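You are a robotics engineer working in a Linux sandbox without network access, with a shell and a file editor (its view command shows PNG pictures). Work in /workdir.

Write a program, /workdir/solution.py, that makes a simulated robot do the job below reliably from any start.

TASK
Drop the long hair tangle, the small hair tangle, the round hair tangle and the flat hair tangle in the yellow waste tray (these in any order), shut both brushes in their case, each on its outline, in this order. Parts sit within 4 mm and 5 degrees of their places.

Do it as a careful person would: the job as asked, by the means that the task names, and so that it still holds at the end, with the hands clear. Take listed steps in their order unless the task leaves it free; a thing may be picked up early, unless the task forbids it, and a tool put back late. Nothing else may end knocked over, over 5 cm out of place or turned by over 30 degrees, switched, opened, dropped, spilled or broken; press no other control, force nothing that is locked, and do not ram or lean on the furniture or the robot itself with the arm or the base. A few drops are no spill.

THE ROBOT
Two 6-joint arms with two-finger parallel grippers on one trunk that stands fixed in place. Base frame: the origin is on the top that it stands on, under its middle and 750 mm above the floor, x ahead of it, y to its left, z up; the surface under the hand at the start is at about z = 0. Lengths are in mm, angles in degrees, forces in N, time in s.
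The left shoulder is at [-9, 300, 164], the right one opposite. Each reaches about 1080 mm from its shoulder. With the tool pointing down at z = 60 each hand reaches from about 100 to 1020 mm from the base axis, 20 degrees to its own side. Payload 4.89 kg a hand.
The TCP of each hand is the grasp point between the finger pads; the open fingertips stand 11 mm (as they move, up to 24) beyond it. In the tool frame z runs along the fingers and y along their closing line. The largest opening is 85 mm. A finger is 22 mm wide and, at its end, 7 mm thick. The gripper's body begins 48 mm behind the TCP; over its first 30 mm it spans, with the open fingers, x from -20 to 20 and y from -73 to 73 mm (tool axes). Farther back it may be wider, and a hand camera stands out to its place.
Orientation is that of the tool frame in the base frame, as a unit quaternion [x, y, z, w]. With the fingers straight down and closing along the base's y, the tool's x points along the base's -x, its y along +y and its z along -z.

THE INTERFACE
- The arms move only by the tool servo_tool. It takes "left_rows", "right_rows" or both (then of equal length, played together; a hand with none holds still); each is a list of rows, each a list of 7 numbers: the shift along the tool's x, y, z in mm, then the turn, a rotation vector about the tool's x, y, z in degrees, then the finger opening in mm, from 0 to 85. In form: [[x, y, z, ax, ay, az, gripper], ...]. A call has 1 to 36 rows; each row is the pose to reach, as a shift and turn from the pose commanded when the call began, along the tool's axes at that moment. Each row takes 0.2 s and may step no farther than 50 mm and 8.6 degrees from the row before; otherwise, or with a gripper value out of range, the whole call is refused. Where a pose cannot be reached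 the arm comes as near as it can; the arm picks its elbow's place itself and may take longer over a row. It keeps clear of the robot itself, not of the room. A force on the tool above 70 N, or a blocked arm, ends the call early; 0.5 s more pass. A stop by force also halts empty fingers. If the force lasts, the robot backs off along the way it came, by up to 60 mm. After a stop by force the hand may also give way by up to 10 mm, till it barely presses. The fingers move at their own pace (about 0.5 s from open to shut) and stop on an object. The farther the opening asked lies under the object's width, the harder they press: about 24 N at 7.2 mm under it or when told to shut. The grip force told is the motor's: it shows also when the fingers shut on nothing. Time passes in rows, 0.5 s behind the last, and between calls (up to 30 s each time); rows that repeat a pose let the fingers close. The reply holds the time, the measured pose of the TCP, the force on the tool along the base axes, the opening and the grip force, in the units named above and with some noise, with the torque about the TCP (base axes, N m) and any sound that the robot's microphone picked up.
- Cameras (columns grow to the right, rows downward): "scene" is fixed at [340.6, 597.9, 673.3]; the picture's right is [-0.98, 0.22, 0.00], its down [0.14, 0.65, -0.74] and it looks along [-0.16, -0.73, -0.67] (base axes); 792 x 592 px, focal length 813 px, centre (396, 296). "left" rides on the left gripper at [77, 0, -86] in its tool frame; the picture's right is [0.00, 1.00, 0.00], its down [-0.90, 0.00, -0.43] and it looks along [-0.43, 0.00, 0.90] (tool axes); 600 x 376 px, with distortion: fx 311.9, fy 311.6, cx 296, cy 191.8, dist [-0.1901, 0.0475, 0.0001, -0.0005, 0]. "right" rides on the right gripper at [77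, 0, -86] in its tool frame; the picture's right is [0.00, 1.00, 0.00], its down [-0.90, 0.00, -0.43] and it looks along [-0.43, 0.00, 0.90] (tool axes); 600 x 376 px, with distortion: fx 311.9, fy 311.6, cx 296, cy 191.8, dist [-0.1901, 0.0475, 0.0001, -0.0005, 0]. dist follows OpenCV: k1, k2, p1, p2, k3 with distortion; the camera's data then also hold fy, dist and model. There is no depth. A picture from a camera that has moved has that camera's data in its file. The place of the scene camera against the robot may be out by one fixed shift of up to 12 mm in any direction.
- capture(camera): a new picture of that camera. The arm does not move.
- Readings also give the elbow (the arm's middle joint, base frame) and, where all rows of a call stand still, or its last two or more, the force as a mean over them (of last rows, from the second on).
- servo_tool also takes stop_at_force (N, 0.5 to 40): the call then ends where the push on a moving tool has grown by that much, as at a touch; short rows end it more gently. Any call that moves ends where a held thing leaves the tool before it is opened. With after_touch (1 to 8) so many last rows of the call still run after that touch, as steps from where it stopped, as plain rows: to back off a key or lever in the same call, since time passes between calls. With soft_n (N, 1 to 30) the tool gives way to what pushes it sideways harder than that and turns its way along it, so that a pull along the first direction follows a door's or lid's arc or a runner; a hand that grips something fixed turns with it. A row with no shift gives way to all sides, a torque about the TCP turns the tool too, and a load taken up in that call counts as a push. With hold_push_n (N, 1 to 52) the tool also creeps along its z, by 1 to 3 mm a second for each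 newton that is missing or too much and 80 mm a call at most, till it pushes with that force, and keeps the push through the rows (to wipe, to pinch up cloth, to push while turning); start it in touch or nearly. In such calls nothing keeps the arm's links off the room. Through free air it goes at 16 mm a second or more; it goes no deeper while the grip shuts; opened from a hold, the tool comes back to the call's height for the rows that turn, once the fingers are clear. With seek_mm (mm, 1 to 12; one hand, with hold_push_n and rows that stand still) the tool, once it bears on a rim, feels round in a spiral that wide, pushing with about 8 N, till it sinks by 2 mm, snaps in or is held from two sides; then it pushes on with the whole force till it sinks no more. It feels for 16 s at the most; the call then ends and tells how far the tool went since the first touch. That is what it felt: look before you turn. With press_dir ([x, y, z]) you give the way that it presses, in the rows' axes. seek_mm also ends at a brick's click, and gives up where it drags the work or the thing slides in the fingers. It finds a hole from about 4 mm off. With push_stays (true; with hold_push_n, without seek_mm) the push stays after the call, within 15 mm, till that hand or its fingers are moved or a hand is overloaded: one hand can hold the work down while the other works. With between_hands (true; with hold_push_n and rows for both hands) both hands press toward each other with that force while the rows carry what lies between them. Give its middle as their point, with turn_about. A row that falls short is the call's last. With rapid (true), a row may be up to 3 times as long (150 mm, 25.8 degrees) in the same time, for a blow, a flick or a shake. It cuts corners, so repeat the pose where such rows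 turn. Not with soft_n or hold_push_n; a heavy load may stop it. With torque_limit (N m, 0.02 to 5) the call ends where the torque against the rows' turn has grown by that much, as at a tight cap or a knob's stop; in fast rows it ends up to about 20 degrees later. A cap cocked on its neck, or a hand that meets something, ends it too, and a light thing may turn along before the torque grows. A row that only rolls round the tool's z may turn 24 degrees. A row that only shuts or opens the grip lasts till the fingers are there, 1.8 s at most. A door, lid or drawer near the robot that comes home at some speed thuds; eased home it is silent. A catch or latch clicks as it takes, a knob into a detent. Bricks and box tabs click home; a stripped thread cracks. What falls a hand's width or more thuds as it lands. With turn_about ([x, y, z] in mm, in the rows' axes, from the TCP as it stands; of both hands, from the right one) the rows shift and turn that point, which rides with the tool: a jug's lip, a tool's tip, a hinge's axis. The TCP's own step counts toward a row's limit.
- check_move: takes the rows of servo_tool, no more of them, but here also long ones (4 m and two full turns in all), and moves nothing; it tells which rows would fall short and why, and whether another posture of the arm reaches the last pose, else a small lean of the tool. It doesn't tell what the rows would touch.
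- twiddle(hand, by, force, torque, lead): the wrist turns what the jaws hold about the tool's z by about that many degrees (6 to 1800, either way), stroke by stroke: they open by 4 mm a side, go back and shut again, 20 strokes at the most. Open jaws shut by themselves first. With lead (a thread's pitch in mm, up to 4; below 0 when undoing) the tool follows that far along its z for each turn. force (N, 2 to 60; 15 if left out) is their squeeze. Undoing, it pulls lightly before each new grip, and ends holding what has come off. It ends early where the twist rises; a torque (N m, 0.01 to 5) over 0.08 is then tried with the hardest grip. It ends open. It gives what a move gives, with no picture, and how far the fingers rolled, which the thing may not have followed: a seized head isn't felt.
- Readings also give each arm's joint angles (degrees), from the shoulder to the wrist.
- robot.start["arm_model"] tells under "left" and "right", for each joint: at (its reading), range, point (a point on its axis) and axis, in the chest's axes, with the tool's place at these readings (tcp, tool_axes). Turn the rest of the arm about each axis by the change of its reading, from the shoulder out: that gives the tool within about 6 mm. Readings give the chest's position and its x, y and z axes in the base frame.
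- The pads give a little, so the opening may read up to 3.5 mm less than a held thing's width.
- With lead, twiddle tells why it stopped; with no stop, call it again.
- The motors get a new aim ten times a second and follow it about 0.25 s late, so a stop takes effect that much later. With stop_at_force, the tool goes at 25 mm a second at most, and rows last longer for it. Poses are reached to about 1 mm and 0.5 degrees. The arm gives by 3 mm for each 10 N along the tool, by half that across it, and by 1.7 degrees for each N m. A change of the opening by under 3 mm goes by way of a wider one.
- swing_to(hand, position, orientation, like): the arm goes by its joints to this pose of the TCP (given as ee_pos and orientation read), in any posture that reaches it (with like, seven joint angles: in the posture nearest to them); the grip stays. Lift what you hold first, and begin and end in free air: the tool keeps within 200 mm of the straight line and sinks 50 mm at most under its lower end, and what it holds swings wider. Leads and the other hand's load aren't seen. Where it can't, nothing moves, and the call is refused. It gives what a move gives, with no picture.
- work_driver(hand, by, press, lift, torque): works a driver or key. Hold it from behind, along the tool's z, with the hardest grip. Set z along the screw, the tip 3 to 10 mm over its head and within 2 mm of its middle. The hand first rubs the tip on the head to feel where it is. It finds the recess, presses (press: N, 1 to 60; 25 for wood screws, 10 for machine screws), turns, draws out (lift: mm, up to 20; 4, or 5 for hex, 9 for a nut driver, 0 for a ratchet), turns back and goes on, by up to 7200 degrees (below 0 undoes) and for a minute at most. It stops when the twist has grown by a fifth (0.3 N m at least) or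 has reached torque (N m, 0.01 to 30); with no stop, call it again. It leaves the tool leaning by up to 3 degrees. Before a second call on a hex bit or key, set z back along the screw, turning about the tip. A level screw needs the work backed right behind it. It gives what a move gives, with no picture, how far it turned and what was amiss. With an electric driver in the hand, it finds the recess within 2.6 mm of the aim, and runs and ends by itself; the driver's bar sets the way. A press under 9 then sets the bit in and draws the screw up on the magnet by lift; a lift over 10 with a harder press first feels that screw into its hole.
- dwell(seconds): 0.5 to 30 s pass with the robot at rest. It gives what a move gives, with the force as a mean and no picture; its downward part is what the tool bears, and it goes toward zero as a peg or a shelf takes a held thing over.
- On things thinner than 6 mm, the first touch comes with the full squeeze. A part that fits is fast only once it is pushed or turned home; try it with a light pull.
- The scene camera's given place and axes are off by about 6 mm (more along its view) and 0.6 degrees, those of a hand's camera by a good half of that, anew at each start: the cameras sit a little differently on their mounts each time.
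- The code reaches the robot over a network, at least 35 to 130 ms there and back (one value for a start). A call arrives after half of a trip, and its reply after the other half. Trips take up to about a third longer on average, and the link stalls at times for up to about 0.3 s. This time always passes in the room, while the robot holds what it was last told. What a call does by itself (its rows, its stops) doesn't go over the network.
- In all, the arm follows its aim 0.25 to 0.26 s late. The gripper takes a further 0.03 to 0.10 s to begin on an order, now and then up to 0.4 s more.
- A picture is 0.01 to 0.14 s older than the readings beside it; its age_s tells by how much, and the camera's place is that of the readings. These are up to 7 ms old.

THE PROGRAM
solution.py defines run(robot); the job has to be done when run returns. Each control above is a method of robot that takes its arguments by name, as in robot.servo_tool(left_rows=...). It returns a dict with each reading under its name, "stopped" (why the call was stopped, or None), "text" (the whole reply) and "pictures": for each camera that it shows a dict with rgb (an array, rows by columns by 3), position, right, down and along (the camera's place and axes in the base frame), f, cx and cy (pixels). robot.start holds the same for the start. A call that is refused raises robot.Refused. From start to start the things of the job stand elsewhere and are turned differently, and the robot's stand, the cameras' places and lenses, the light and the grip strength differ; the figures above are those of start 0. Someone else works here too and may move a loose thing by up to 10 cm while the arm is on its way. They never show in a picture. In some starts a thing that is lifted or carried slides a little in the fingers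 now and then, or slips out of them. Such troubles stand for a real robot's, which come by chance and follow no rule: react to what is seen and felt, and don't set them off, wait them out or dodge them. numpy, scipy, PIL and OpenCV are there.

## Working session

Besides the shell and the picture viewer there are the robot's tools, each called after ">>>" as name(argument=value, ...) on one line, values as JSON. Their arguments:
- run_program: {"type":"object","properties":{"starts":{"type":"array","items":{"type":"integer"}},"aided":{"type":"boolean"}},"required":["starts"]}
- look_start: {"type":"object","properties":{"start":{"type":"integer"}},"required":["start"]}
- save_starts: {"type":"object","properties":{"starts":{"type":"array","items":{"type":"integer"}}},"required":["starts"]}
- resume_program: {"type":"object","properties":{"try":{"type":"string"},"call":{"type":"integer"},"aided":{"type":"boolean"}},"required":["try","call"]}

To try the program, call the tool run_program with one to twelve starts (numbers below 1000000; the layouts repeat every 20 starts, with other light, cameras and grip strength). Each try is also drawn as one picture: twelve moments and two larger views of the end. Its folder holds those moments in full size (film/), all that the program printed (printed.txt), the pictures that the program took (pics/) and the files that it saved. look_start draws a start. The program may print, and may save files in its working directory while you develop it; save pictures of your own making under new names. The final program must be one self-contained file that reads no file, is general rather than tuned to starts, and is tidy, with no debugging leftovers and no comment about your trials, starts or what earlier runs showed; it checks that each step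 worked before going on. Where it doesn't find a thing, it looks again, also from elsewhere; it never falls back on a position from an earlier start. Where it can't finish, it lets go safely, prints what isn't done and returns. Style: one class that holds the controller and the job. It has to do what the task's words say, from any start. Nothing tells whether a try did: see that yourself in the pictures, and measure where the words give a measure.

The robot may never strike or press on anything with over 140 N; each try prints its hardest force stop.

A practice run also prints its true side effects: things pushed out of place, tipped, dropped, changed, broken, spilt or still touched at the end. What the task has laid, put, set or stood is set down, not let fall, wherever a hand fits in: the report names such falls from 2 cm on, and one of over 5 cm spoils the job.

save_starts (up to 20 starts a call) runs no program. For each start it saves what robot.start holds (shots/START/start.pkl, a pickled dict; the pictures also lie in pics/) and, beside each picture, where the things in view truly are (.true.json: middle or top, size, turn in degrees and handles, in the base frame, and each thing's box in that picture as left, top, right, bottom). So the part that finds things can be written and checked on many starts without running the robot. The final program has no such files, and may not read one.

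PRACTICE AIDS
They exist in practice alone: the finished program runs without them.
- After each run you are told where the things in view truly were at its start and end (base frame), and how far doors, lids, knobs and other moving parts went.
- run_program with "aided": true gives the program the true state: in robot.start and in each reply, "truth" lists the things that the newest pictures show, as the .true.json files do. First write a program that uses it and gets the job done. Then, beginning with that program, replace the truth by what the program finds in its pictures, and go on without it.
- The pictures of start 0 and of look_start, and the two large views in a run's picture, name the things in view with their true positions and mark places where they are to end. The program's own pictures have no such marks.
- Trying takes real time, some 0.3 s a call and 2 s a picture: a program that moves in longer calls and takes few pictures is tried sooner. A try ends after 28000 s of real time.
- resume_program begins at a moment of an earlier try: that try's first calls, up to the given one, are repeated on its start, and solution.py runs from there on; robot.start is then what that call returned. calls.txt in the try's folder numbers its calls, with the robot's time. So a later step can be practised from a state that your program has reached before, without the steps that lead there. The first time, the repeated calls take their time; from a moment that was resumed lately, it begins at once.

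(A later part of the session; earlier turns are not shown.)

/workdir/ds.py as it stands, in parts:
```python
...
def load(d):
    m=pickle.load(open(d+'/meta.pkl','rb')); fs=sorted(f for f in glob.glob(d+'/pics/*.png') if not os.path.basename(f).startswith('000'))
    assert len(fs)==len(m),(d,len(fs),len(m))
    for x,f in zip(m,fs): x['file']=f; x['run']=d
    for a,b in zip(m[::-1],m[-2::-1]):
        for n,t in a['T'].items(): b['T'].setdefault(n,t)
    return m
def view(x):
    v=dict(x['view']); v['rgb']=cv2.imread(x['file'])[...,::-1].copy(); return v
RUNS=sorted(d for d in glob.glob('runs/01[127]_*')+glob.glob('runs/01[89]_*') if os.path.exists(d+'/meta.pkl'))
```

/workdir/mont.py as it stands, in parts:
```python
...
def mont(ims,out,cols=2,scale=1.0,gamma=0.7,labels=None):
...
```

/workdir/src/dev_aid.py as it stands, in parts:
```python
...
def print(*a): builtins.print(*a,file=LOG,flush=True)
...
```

```bash
cd /workdir && cat src/dev_aid.py ds.py vb.py tr.py mont.py dbg.py dry.py
```

```text
    NAMES={'mint':'mint hairbrush','pink':'pink hairbrush','case':'brush case','tray':'yellow waste tray'}
    def setup(self):
        self.T={}; self.upd(self.robot.start); self.meta=[]; self.tag=''; self.binned=0; self.setbacks=0; self.floor={c:0.0 for c in BRUSHES}
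        snap=self.snap
        def snap2(c):
            v=snap(c); self.upd(self.now)
            self.meta.append(dict(tag=self.tag,view={k:x for k,x in v.items() if k!='rgb'},T=dict(self.T),fresh=[t['name'] for t in self.now.get('truth') or []],things=dict(self.things),pose={h:self.pose(h) for h in HANDS},w={h:self.width(h) for h in HANDS},clock=self.now['clock']))
            pickle.dump(self.meta,open('meta.pkl','wb')); return v
        self.snap=snap2
    def dev_trouble(self):
        print('   at',self.now['clock'],self.now.get('heard'),[ (h,self.width(h),self.now[h+'_ee_pos']) for h in HANDS]); self.tag='trouble'; self.snap('right'); self.snap('scene')
        print('   ',{n[:6]:(t['centre'],t.get('yaw'),t.get('tilt')) for n,t in self.T.items() if 'tangle' in n or n in self.NAMES.values()})
    def upd(self,o):
        for x in o.get('truth') or []: self.T[x['name']]=x
    def fake_all(self):
        for k,n in self.NAMES.items():
            if k!=self.carried: self.things[k]=np.array([*self.T[n]['centre'][:2],self.T[n]['yaw']],float)
        L=self.T['brush case lid']
        if L['now']>170: 
            d=np.array(self.T['brush case']['centre'])-np.array(L['handles'][0]); self.things['case'][2]=np.degrees(np.arctan2(d[1],d[0]))
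        self.busy=self.place(self.things['case'],[80,80,-250,-250],[118,-118,118,-118])[:,1].max()
        s=self.robot.start
        self.wall=390+min(EDGES,key=lambda e:abs(e[0]-s['left_ee_pos'][0])+abs(e[1]-s['left_ee_pos'][1])+abs(e[2]-s['left_ee_pos'][2]))[3]
    def hair_on(self,colour,view):
        s=self.things[colour]; out=[]
        for n,t in self.T.items():
            if 'tangle' in n:
                d=np.array(t['centre'])-self.place(s); a=d@self.heading(s[2])
                if 10<a<115 and abs(d@self.heading(s[2]+90))<15: out.append(float(a))
        return sorted(out)
    def note(self,tag,hand):
        self.tag=tag; self.snap(hand); p,R=self.pose(hand)
        if self.carried:
            t=self.T[self.NAMES[self.carried]]; print('  ',tag,'inhand',((np.array(t['centre'])-p)@R).round(1),'yaw',t['yaw'],'tilt',t['tilt'],'w',self.width(hand))
        elif tag in('drawn','binned'): print('  ',tag,{n[:5]:t['centre'] for n,t in self.T.items() if 'tangle' in n})
        elif tag.startswith(('up','shut','tab')): print('  ',tag,self.T['brush case lid']['now'],self.T['brush case']['centre'],self.T['brush case']['yaw'])
    def st(s,h,tag=''):
        L=s.now; print('  ',tag,'z',L[h+'_ee_pos'][2],'F',L.get(h+'_mean force'),'w',L[h+'_grip_width'],'gf',L[h+'_gripper_force'],'t',L['clock'],L.get('stopped') or '')

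import pickle, traceback, builtins
LOG=open('log.txt','w')
def print(*a): builtins.print(*a,file=LOG,flush=True)
def say(*a): print(*a); builtins.print(*[x.round(1) if isinstance(x,np.ndarray) else x for x in a])
def run(robot):
    b=BrushJob(robot)
    try: b.run(); say('DONE')
    except Trouble as e: say('TROUBLE',e); print(traceback.format_exc()[-500:])
EDGES= [[473.8, 26.7, 325.0, 205], [384.8, -53.0, 331.8, 230], [474.1, -22.8, 300.4, 200], [472.8, -42.4, 302.6, 250], [387.3, -29.2, 343.1, 205], [474.1, -24.7, 300.6, 245], [560.0, -32.2, 312.9, 240], [467.3, -84.1, 293.8, 235], [474.7, -6.2, 253.8, 255], [386.5, -40.4, 337.2, 255], [473.9, 31.8, 277.5, 205], [594.1, -43.2, 274.2, 245], [469.3, -71.6, 275.7, 235], [385.5, -48.7, 297.5, 245], [474.6, -11.4, 256.3, 245], [474.1, -20.6, 301.0, 240], [552.6, -96.4, 263.0, 250], [387.2, -33.5, 348.3, 245], [468.7, -75.3, 263.9, 255], [557.8, -61.3, 307.3, 255]]
import pickle,glob,cv2,numpy as np,os
def load(d):
    m=pickle.load(open(d+'/meta.pkl','rb')); fs=sorted(f for f in glob.glob(d+'/pics/*.png') if not os.path.basename(f).startswith('000'))
    assert len(fs)==len(m),(d,len(fs),len(m))
    for x,f in zip(m,fs): x['file']=f; x['run']=d
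    for a,b in zip(m[::-1],m[-2::-1]):
        for n,t in a['T'].items(): b['T'].setdefault(n,t)
    return m
def view(x):
    v=dict(x['view']); v['rgb']=cv2.imread(x['file'])[...,::-1].copy(); return v
RUNS=sorted(d for d in glob.glob('runs/01[127]_*')+glob.glob('runs/01[89]_*') if os.path.exists(d+'/meta.pkl'))
import sys,numpy as np,cv2,io,contextlib,importlib
from ds import *
from tr import start
import solution as S
from mont import mont
np.set_printoptions(linewidth=200,suppress=True,precision=2)
class R0:
    def __init__(s,i): s.start=start(i%20)
def job(d):
    return S.BrushJob(R0(int(d.split('start')[-1])))
N={'mint':'mint hairbrush','pink':'pink hairbrush','case':'brush case','tray':'yellow waste tray'}
def spot(x,k):
    t=x['T'][N.get(k,k)]; return np.array([*t['centre'][:2],t['yaw']],float)
import json,pickle,sys
def truth(i):
    T={}
    for c in ('scene','left','right'):
        for t in json.load(open(f'shots/{i}/pics/000_{c}.true.json'))['things']:
            T.setdefault(t['name'],t)
    return T
def start(i): return pickle.load(open(f'shots/{i}/start.pkl','rb'))
import sys,cv2,numpy as np,glob
def mont(ims,out,cols=2,scale=1.0,gamma=0.7,labels=None):
    ims=[cv2.resize(i,None,fx=scale,fy=scale,interpolation=cv2.INTER_CUBIC if scale>1 else cv2.INTER_AREA) for i in ims]
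    H=max(i.shape[0] for i in ims); W=max(i.shape[1] for i in ims)
    rows=(len(ims)+cols-1)//cols; M=np.zeros((rows*H,cols*W,3),np.uint8)
    for k,i in enumerate(ims):
        i=(255*(i/255.)**gamma).astype(np.uint8).copy()
        cv2.putText(i,str(labels[k] if labels else k),(4,16),0,0.5,(0,255,255),1)
        M[k//cols*H:k//cols*H+i.shape[0],k%cols*W:k%cols*W+i.shape[1]]=i
    cv2.imwrite(out,M)
if __name__=='__main__':
    out,cols,scale=sys.argv[1],int(sys.argv[2]),float(sys.argv[3]); fs=sys.argv[4:]
    mont([cv2.imread(f) for f in fs],out,cols,scale,labels=[f.split('/')[-1][:-4] for f in fs])
import sys,numpy as np,itertools
sys.argv=sys.argv[:1]
exec(open('dry.py').read().split('for i in map')[0])
def job(i):
    r=Fake(i); b=S.BrushJob(r); r.job=b; b.fake_all(); return b
"""kinematic dry run with a fake robot"""
import sys,time,numpy as np,importlib,io,contextlib,copy
from scipy.spatial.transform import Rotation as Rot
from tr import *
import solution as S
class Fake:
    def __init__(s,i):
        s.start=start(i); s.T=truth(i)
        if 'yellow waste tray' not in s.T: s.T['yellow waste tray']=dict(name='yellow waste tray',centre={7:[325,-610,18],12:[440,-700,18]}[i],yaw=-80)
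        s.start['truth']=list(s.T.values()); s.now=dict(s.start); s.t=0; s.n=0
        s.P={h:(np.array(s.start[h+'_ee_pos']),Rot.from_quat(s.start[h+'_orientation']).as_matrix()) for h in S.HANDS}
    def capture(s,camera): return {**s.now,'truth':list(s.T.values()),'pictures':s.start['pictures']}
    def dwell(s,seconds): return s.now
    def servo_tool(s,**k):
        h='left' if 'left_rows' in k else 'right'; rows=np.array(k[h+'_rows']); s.n+=1; s.t+=len(rows)*.2+.6
        prev=np.zeros(7)
        for r in rows:
            assert np.linalg.norm(r[:3]-prev[:3])<50,('step',r,prev); assert np.degrees((Rot.from_rotvec(prev[3:6],degrees=True).inv()*Rot.from_rotvec(r[3:6],degrees=True)).magnitude())<8.6; prev=r
        p,R=s.P[h]; p=p+R@r[:3]; R=R@Rot.from_rotvec(r[3:6],degrees=True).as_matrix()
        if 'hold_push_n' in k: p=p-[0,0,5]
        s.P[h]=(p,R); w=r[6]; f=sys._getframe(); names=[]
        while f: names.append(f.f_code.co_name); f=f.f_back
        j=s.job
        if 'take_hold' in names and w==0:
            f=sys._getframe()
            while f.f_code.co_name!='take_hold': f=f.f_back
            s.w=f.f_locals['width']
        if ('take_hold' in names or j.carried) and w==0: w=s.w
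        if 'swing_lid' in names and w==41: w=44
        if 'pinch' in names and 'grip' in names:
            n=min((n for n in s.T if 'tangle' in n),key=lambda n:np.linalg.norm(np.array(s.T[n]['centre'])-p)); s.T[n]={**s.T[n],'centre':[0,-2000,0]}
        if j.carried and 'let_go' in names and 'grip' in names and 'back_off' not in names:
            f=sys._getframe()
            g=j.things[j.carried]; n=j.NAMES[j.carried]; o=[*s.T[n]['centre'][:2],s.T[n]['yaw']]
            for m,t in s.T.items():
                if 'tangle' in m:
                    d=np.array(t['centre'])-j.place(o); a=d@j.heading(o[2])
                    if 10<a<115 and abs(d@j.heading(o[2]+90))<15: s.T[m]={**t,'centre':list(j.place(g,a,0,32))}
            s.T[n]={**s.T[n],'centre':[g[0],g[1],14],'yaw':g[2]}
        s.now={**s.now,h+'_ee_pos':list(p),h+'_orientation':list(Rot.from_matrix(R).as_quat()),h+'_grip_width':w,'stopped':None,'clock':s.t}; s.now.pop('truth',None)
        return s.now
S.pickle.dump=lambda *a:None
for i in map(int,sys.argv[1:]):
    r=Fake(i); b=S.BrushJob(r); r.job=b; t0=time.time(); o=io.StringIO()
    try:
        with contextlib.redirect_stdout(o): b.run()
        res='ok'
    except S.Trouble as e:
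        import traceback; res=str(e)+str([f.name+str(f.lineno) for f in traceback.extract_tb(e.__traceback__)][1:])
    print(i,res,'calls',r.n,'t',round(r.t),'cpu',round(time.time()-t0),[l[:120] for l in o.getvalue().split('\n') if l.startswith(('shift','lid','grip','Setb'))])
```

```bash
cd /workdir && ls runs | tr '\n' ' '; python3 -c "
from ds import *
print(RUNS)
m=load(RUNS[0])
for i,x in enumerate(m): print(i,x['tag'],x['view']['camera'],x['clock'],end=' | ')
print(); 
for n,t in m[3]['T'].items(): print(t)
"
```

```text
002_start0 003_start0 004_start0 005_start0 006_start0 007_start0 008_start0 009_start0 009_start15 010_start0 010_start1 010_start2 011_start0 011_start2 012_start3 012_start4 012_start5 012_start6 012_start7 012_start8 013_start7 014_start2 015_start2 016_start2 017_start10 017_start11 017_start13 017_start15 017_start17 017_start24 017_start27 017_start9 ['runs/011_start0', 'runs/011_start2', 'runs/012_start3', 'runs/012_start4', 'runs/012_start5', 'runs/012_start6', 'runs/012_start7', 'runs/012_start8', 'runs/017_start10', 'runs/017_start11', 'runs/017_start13', 'runs/017_start15', 'runs/017_start17', 'runs/017_start24', 'runs/017_start27', 'runs/017_start9']
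0 survey left 1.8 | 1 survey right 6.5 | 2 survey right 9.6 | 3 survey scene 12.8 | 4 calib left 16.7 | 5 calib left 20.0 | 6 calib left 23.7 | 7 calib right 33.0 | 8 calib right 36.3 | 9 calib right 39.8 | 10 inspect mint right 50.1 | 11 confirm mint left 66.7 | 12 hover right 70.8 | 13 drawn right 164.5 | 14 confirm tray right 176.3 | 15 binned right 184.8 | 16 inspect mint right 188.5 | 17 confirm mint left 196.0 | 18 hover right 200.0 | 19 drawn right 293.5 | 20 confirm tray right 305.4 | 21 binned right 314.2 | 22 inspect mint right 317.9 | 23 inspect pink right 321.6 | 24 confirm pink left 331.7 | 25 hover right 335.7 | 26 drawn right 429.3 | 27 confirm tray right 439.6 | 28 binned right 448.4 | 29 inspect pink right 450.9 | 30 confirm pink left 463.4 | 31 hover right 467.4 | 32 drawn right 560.7 | 33 confirm tray right 572.9 | 34 binned right 581.3 | 35 inspect pink right 584.0 | 36 inspect tray right 587.9 | 37 inspect mint right 591.1 | 38 confirm mint right 593.0 | 39 gripped right 598.0 | 40 lifted right 600.1 | 41 confirm case right 604.8 | 42 over right 604.8 | 43 landed right 609.5 | 44 inspect mint right 614.7 | 45 inspect pink right 618.1 | 46 confirm pink right 622.1 | 47 gripped right 627.1 | 48 lifted right 629.2 | 49 confirm case right 635.5 | 50 over right 635.5 | 51 landed right 640.2 | 52 inspect pink right 645.4 | 53 inspect case right 649.6 | 54 tabhover left 659.7 | 55 upright left 672.1 | 56 upright2 left 676.5 | 57 shut left 690.3 | 58 inspect case right 695.8 | 
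{'name': 'long hair tangle', 'centre': [348.0, -227.0, 32.0], 'corners': [[371.0, -215.0, 28.0], [367.0, -212.0, 31.0], [325.0, -231.0, 32.0], [334.0, -244.0, 31.0]], 'top_z': 38.0}
{'name': 'waste tray', 'top': [451.0, -403.0, 4.0], 'size': [114.0, 154.0], 'yaw': -88.0}
{'name': 'small hair tangle', 'centre': [391.0, -229.0, 32.0], 'corners': [[396.0, -215.0, 30.0], [392.0, -214.0, 30.0], [385.0, -243.0, 30.0], [388.0, -244.0, 30.0]], 'top_z': 36.0}
{'name': 'round hair tangle', 'centre': [328.0, -111.0, 32.0], 'corners': [[344.0, -113.0, 32.0], [331.0, -95.0, 29.0], [311.0, -101.0, 32.0], [320.0, -130.0, 28.0]], 'top_z': 38.0}
{'name': 'flat hair tangle', 'centre': [288.0, -110.0, 32.0], 'corners': [[293.0, -100.0, 32.0], [288.0, -96.0, 31.0], [283.0, -123.0, 29.0], [287.0, -123.0, 30.0]], 'top_z': 36.0}
{'name': 'brush case', 'centre': [257.0, 91.0, 12.0], 'size': [158.0, 236.0, 24.0], 'yaw': 173.0, 'tilt': 0, 'foot_top_z': [0.0, 24.0]}
{'name': 'mint hairbrush', 'centre': [248.0, -104.0, 14.0], 'size': [224.0, 48.0, 29.0], 'yaw': -5.0, 'tilt': 0, 'foot_top_z': [0.0, 29.0]}
{'name': 'pink hairbrush', 'centre': [304.0, -234.0, 14.0], 'size': [224.0, 48.0, 29.0], 'yaw': 4.0, 'tilt': 0, 'foot_top_z': [0.0, 29.0]}
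{'name': 'yellow waste tray', 'centre': [451.0, -403.0, 18.0], 'size': [120.0, 160.0, 35.0], 'yaw': -88.0, 'tilt': 0, 'foot_top_z': [0.0, 35.0]}
{'name': 'brush case lid', 'centre': [420.0, 72.0, 15.0], 'handles': [[503.0, 62.0, 32.0]], 'moves': 'turns', 'axis': [0.12, 0.99, 0.0], 'pivot': [337.0, 81.0, 24.0], 'now': 176.0, 'shut_open': [0.0, 176.0]}
{'name': 'old toothbrush', 'centre': [210.0, 365.0, 8.0], 'size': [190.0, 15.0, 17.0], 'yaw': -10.0, 'tilt': 0, 'foot_top_z': [0.0, 17.0], 'handles': [[173.0, 371.0, 4.0]]}
{'name': 'brush-cleaning rake', 'centre': [201.0, 430.0, 7.0], 'size': [122.0, 38.0, 14.0], 'yaw': 10.0, 'tilt': 0, 'foot_top_z': [0.0, 14.0]}
```

```bash
cd /workdir && python3 -c "
from vb import *
ims=[];lab=[]
for d in RUNS[:4]:
    m=load(d)
    for x in m[:4]:
        ims.append(cv2.resize(cv2.imread(x['file']),(600,376)) ); lab.append(d[-7:]+x['view']['camera'])
mont(ims,'v/a.png',4,0.8,labels=lab)
"
```

```text
(no output)
```

View /workdir/v/a.png

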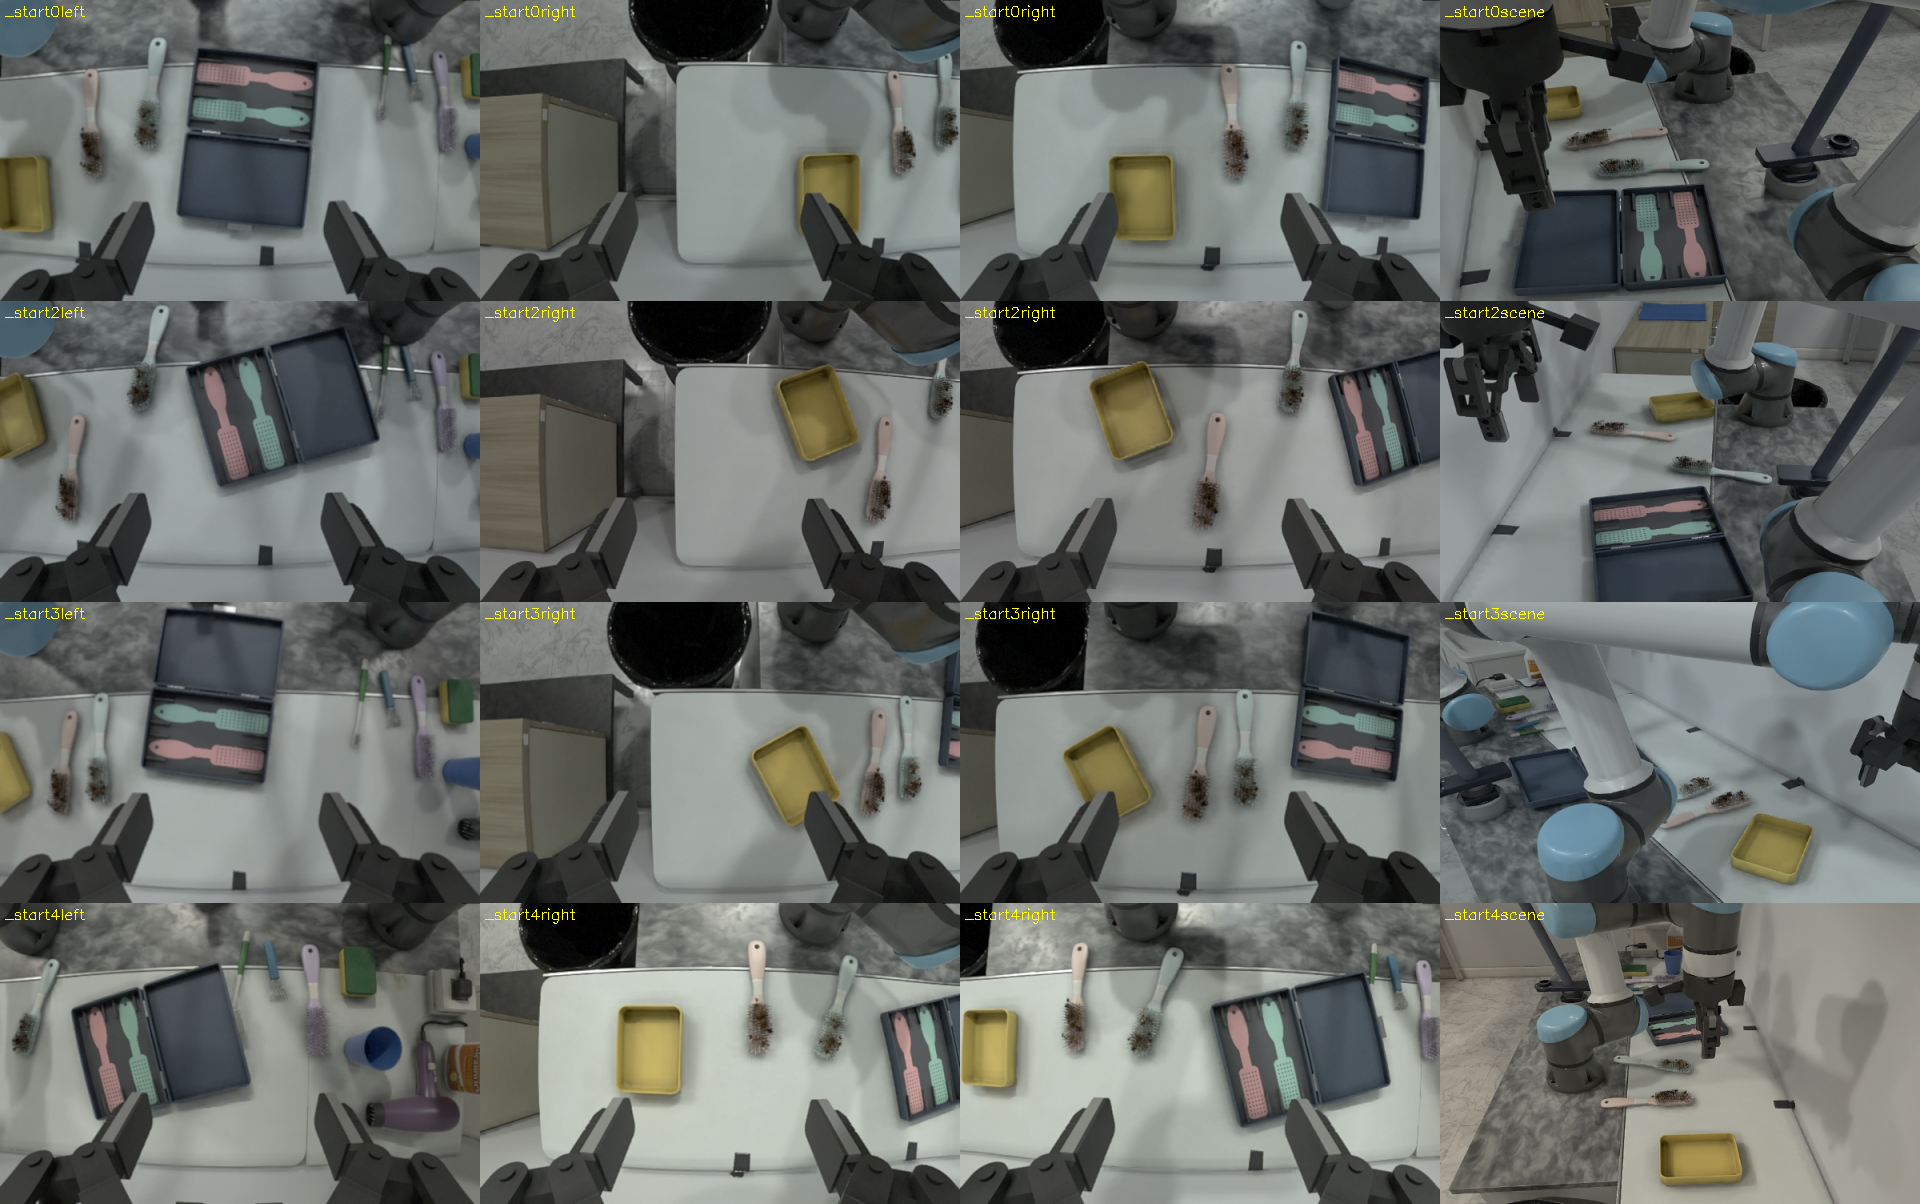

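```bash
cd /workdir && python3 -c "
from vb import *
m=load(RUNS[9])
for i,x in enumerate(m): print(i,x['tag'],x['view']['camera'],end=' | ')
idx=[4,5,6,7,10,11,12,13,14,15,16,17]
mont([cv2.imread(m[i]['file']) for i in idx],'v/a.png',3,1.0,labels=[str(i)+m[i]['tag'] for i in idx])
idx=[i for i,x in enumerate(m) if i>39 and x['view']['camera']!='scene']
idx=idx[:8]+idx[-7:]
mont([cv2.imread(m[i]['file']) for i in idx],'v/b.png',3,1.0,labels=[str(i)+m[i]['tag'] for i in idx])
"
```

```text
0 survey left | 1 survey right | 2 survey right | 3 survey scene | 4 calib left | 5 calib left | 6 calib left | 7 calib right | 8 calib right | 9 calib right | 10 inspect mint right | 11 confirm mint right | 12 gripped right | 13 lifted right | 14 over right | 15 landed right | 16 inspect mint right | 17 hover0 right | 18 confirm mint left | 19 hover right | 20 drawn right | 21 confirm tray right | 22 binned right | 23 inspect mint right | 24 hover0 right | 25 confirm mint left | 26 hover right | 27 drawn right | 28 confirm tray right | 29 binned right | 30 inspect mint right | 31 inspect pink right | 32 hover0 right | 33 confirm pink left | 34 hover right | 35 drawn right | 36 confirm tray right | 37 binned right | 38 inspect pink right | 39 hover0 right | 40 confirm pink left | 41 hover right | 42 drawn right | 43 confirm tray right | 44 binned right | 45 inspect pink right | 46 inspect tray right | 47 inspect mint right | 48 confirm mint right | 49 gripped right | 50 lifted right | 51 confirm case right | 52 over right | 53 landed right | 54 inspect mint right | 55 inspect pink right | 56 confirm pink right | 57 gripped right | 58 lifted right | 59 confirm case right | 60 over right | 61 landed right | 62 inspect pink right | 63 inspect case right | 64 confirm case right | 65 tab right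 | 66 shut right | 67 upright scene | 68 inspect case right | 69 tab right | 70 shut right | 71 inspect case right | 
```

View /workdir/v/a.png

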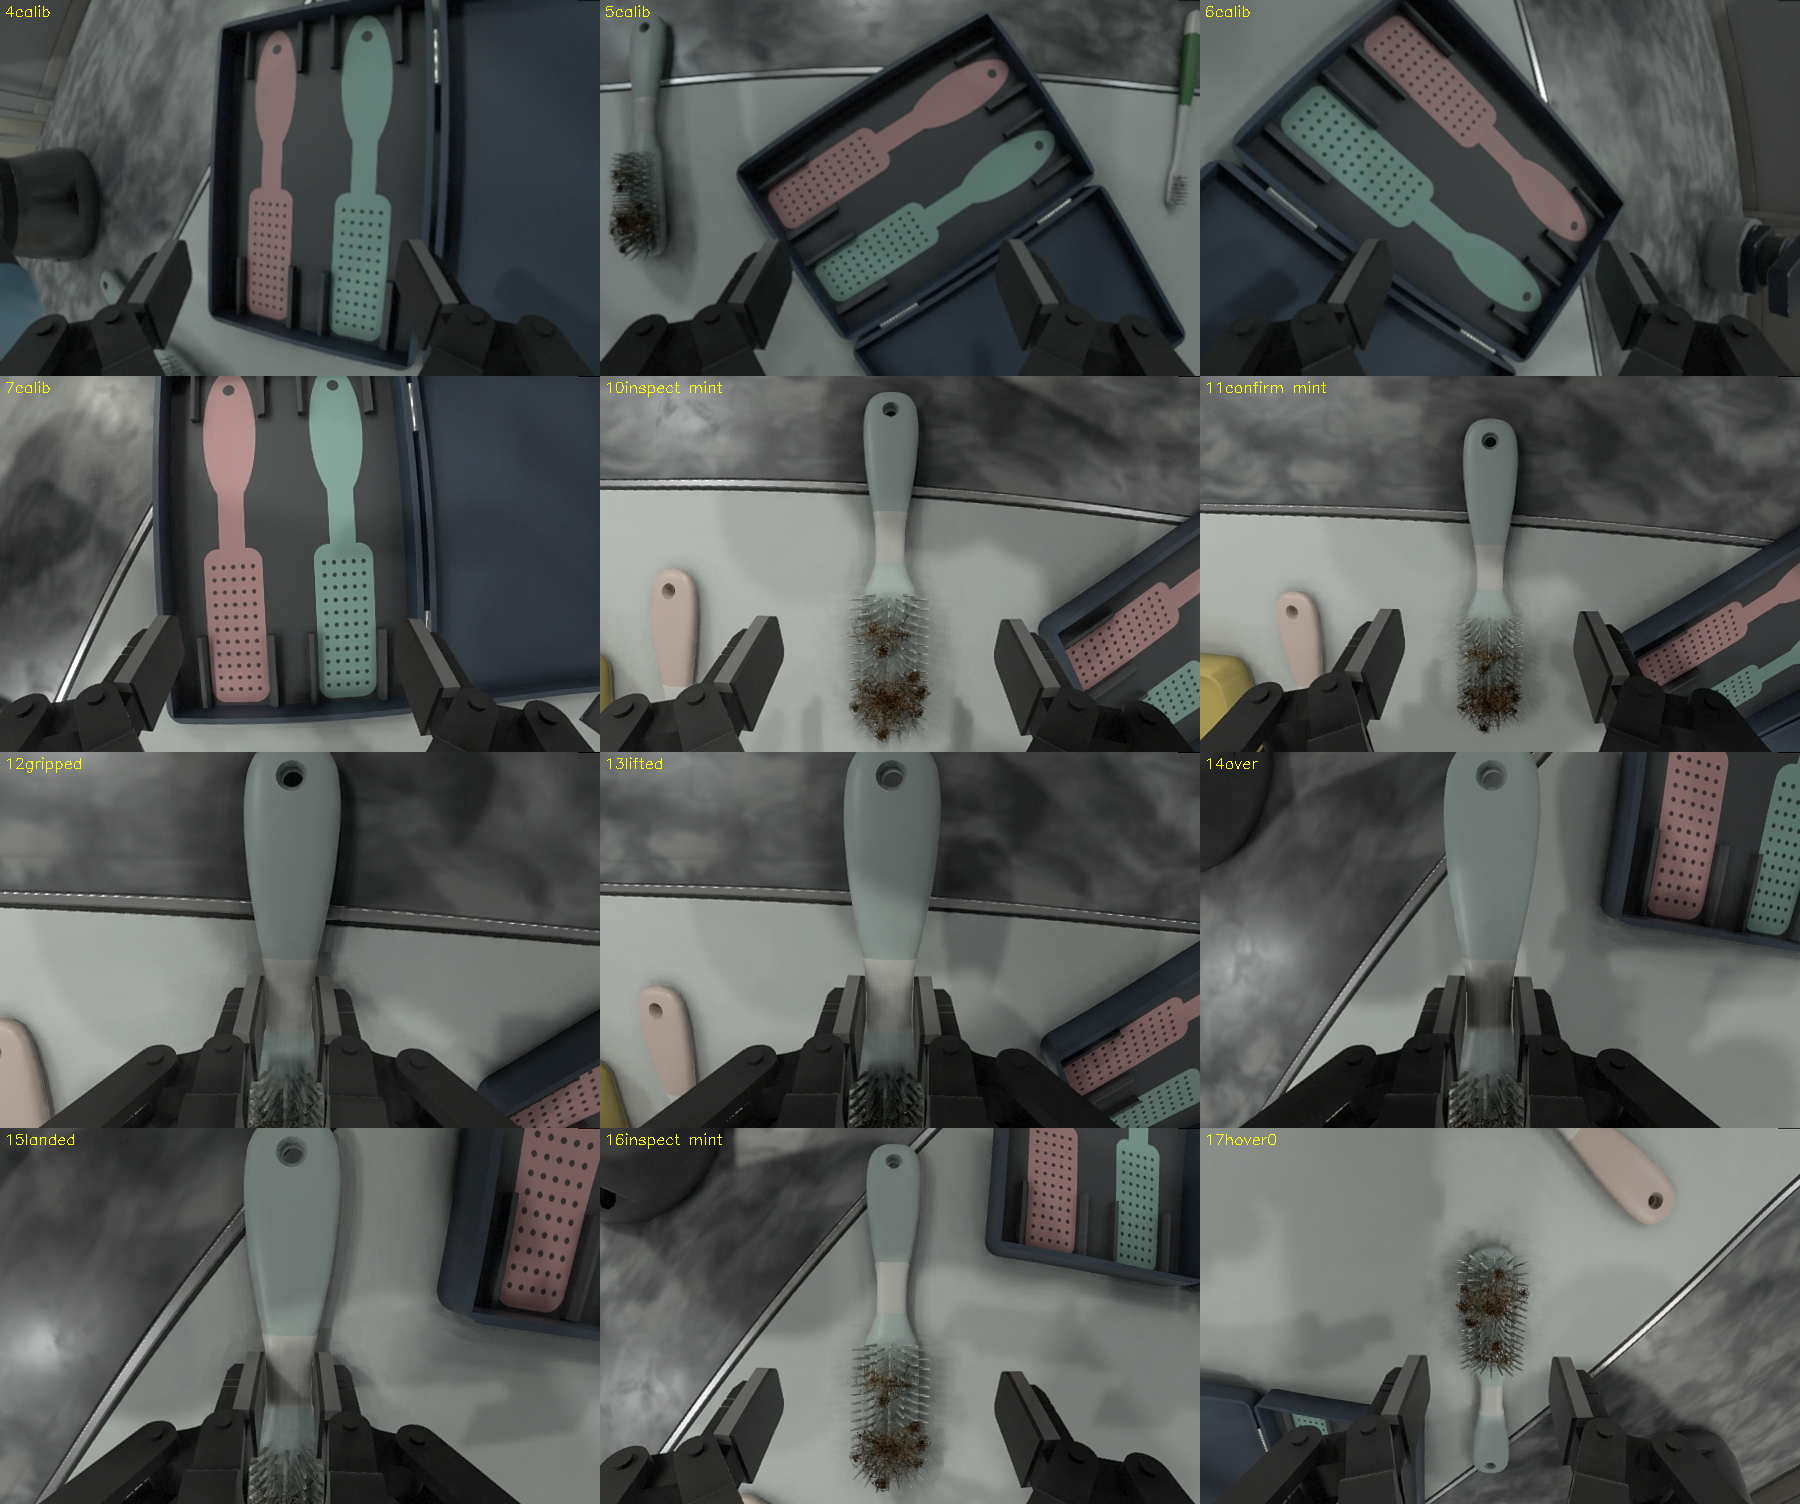

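View /workdir/v/b.png

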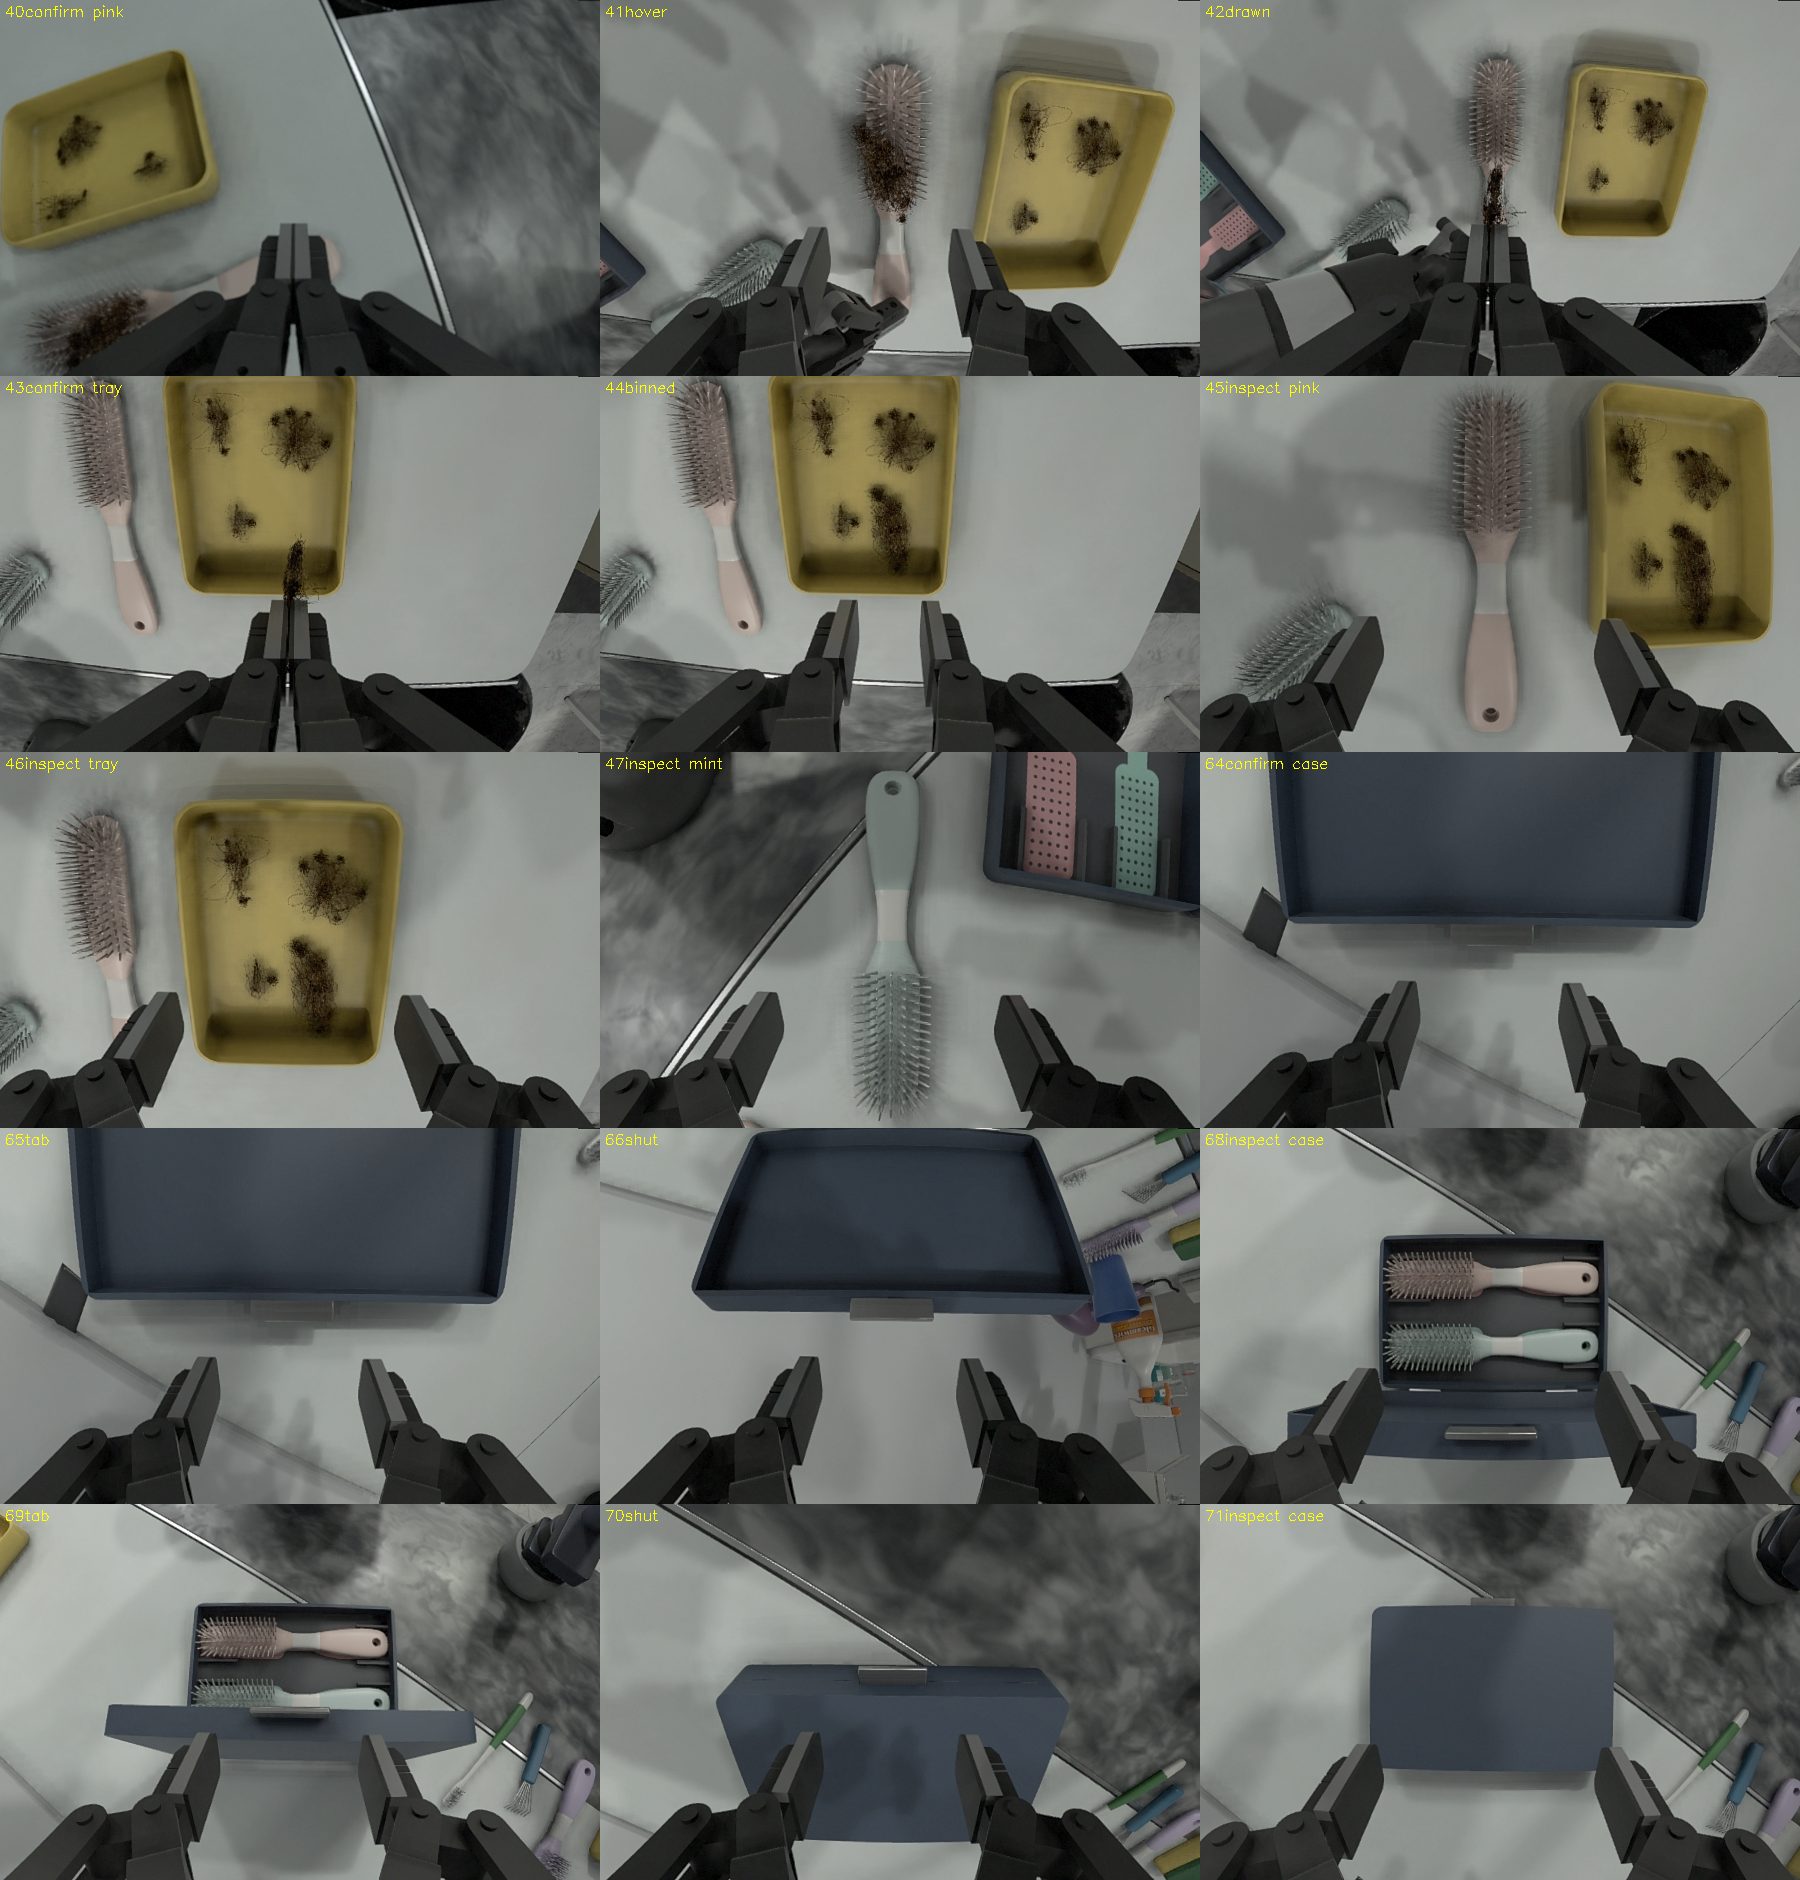

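```bash
cd /workdir && cat > t1.py <<'E'
from vb import *
def feat(rgb,s=1.0):
    c=np.log(cv2.GaussianBlur(rgb.astype(np.float32),(0,0),s)+4)
    return np.dstack([c[...,0]-c[...,1],c[...,2]-c[...,1],c.mean(2)])
ims=[];lab=[]
for d in RUNS[1:16:3]:
    m=load(d)
    xs=[m[2]]+[x for x in m if x['tag']=='inspect mint'][:1]+[x for x in m if x['tag']=='inspect mint'][-1:]
    f=feat(view(m[2])['rgb']); w=np.median(f[f[...,2]>np.percentile(f[...,2],60)],0); print(d,w)
    for x in xs:
        f=feat(view(x)['rgb'])-w
        ims.append(cv2.cvtColor(np.clip(128+f[...,0]*800,0,255).astype(np.uint8),cv2.COLOR_GRAY2BGR)); lab.append(d[-7:])
mont(ims,'v/a.png',3,0.9,1,labels=lab)
E
python3 t1.py
```

```text
runs/011_start2 [-0.03 -0.02  4.79]
runs/012_start5 [-0.06 -0.03  5.04]
runs/012_start8 [-0.04 -0.    4.83]
runs/017_start13 [-0.06 -0.06  4.71]
runs/017_start24 [-0.05  0.02  4.84]
```

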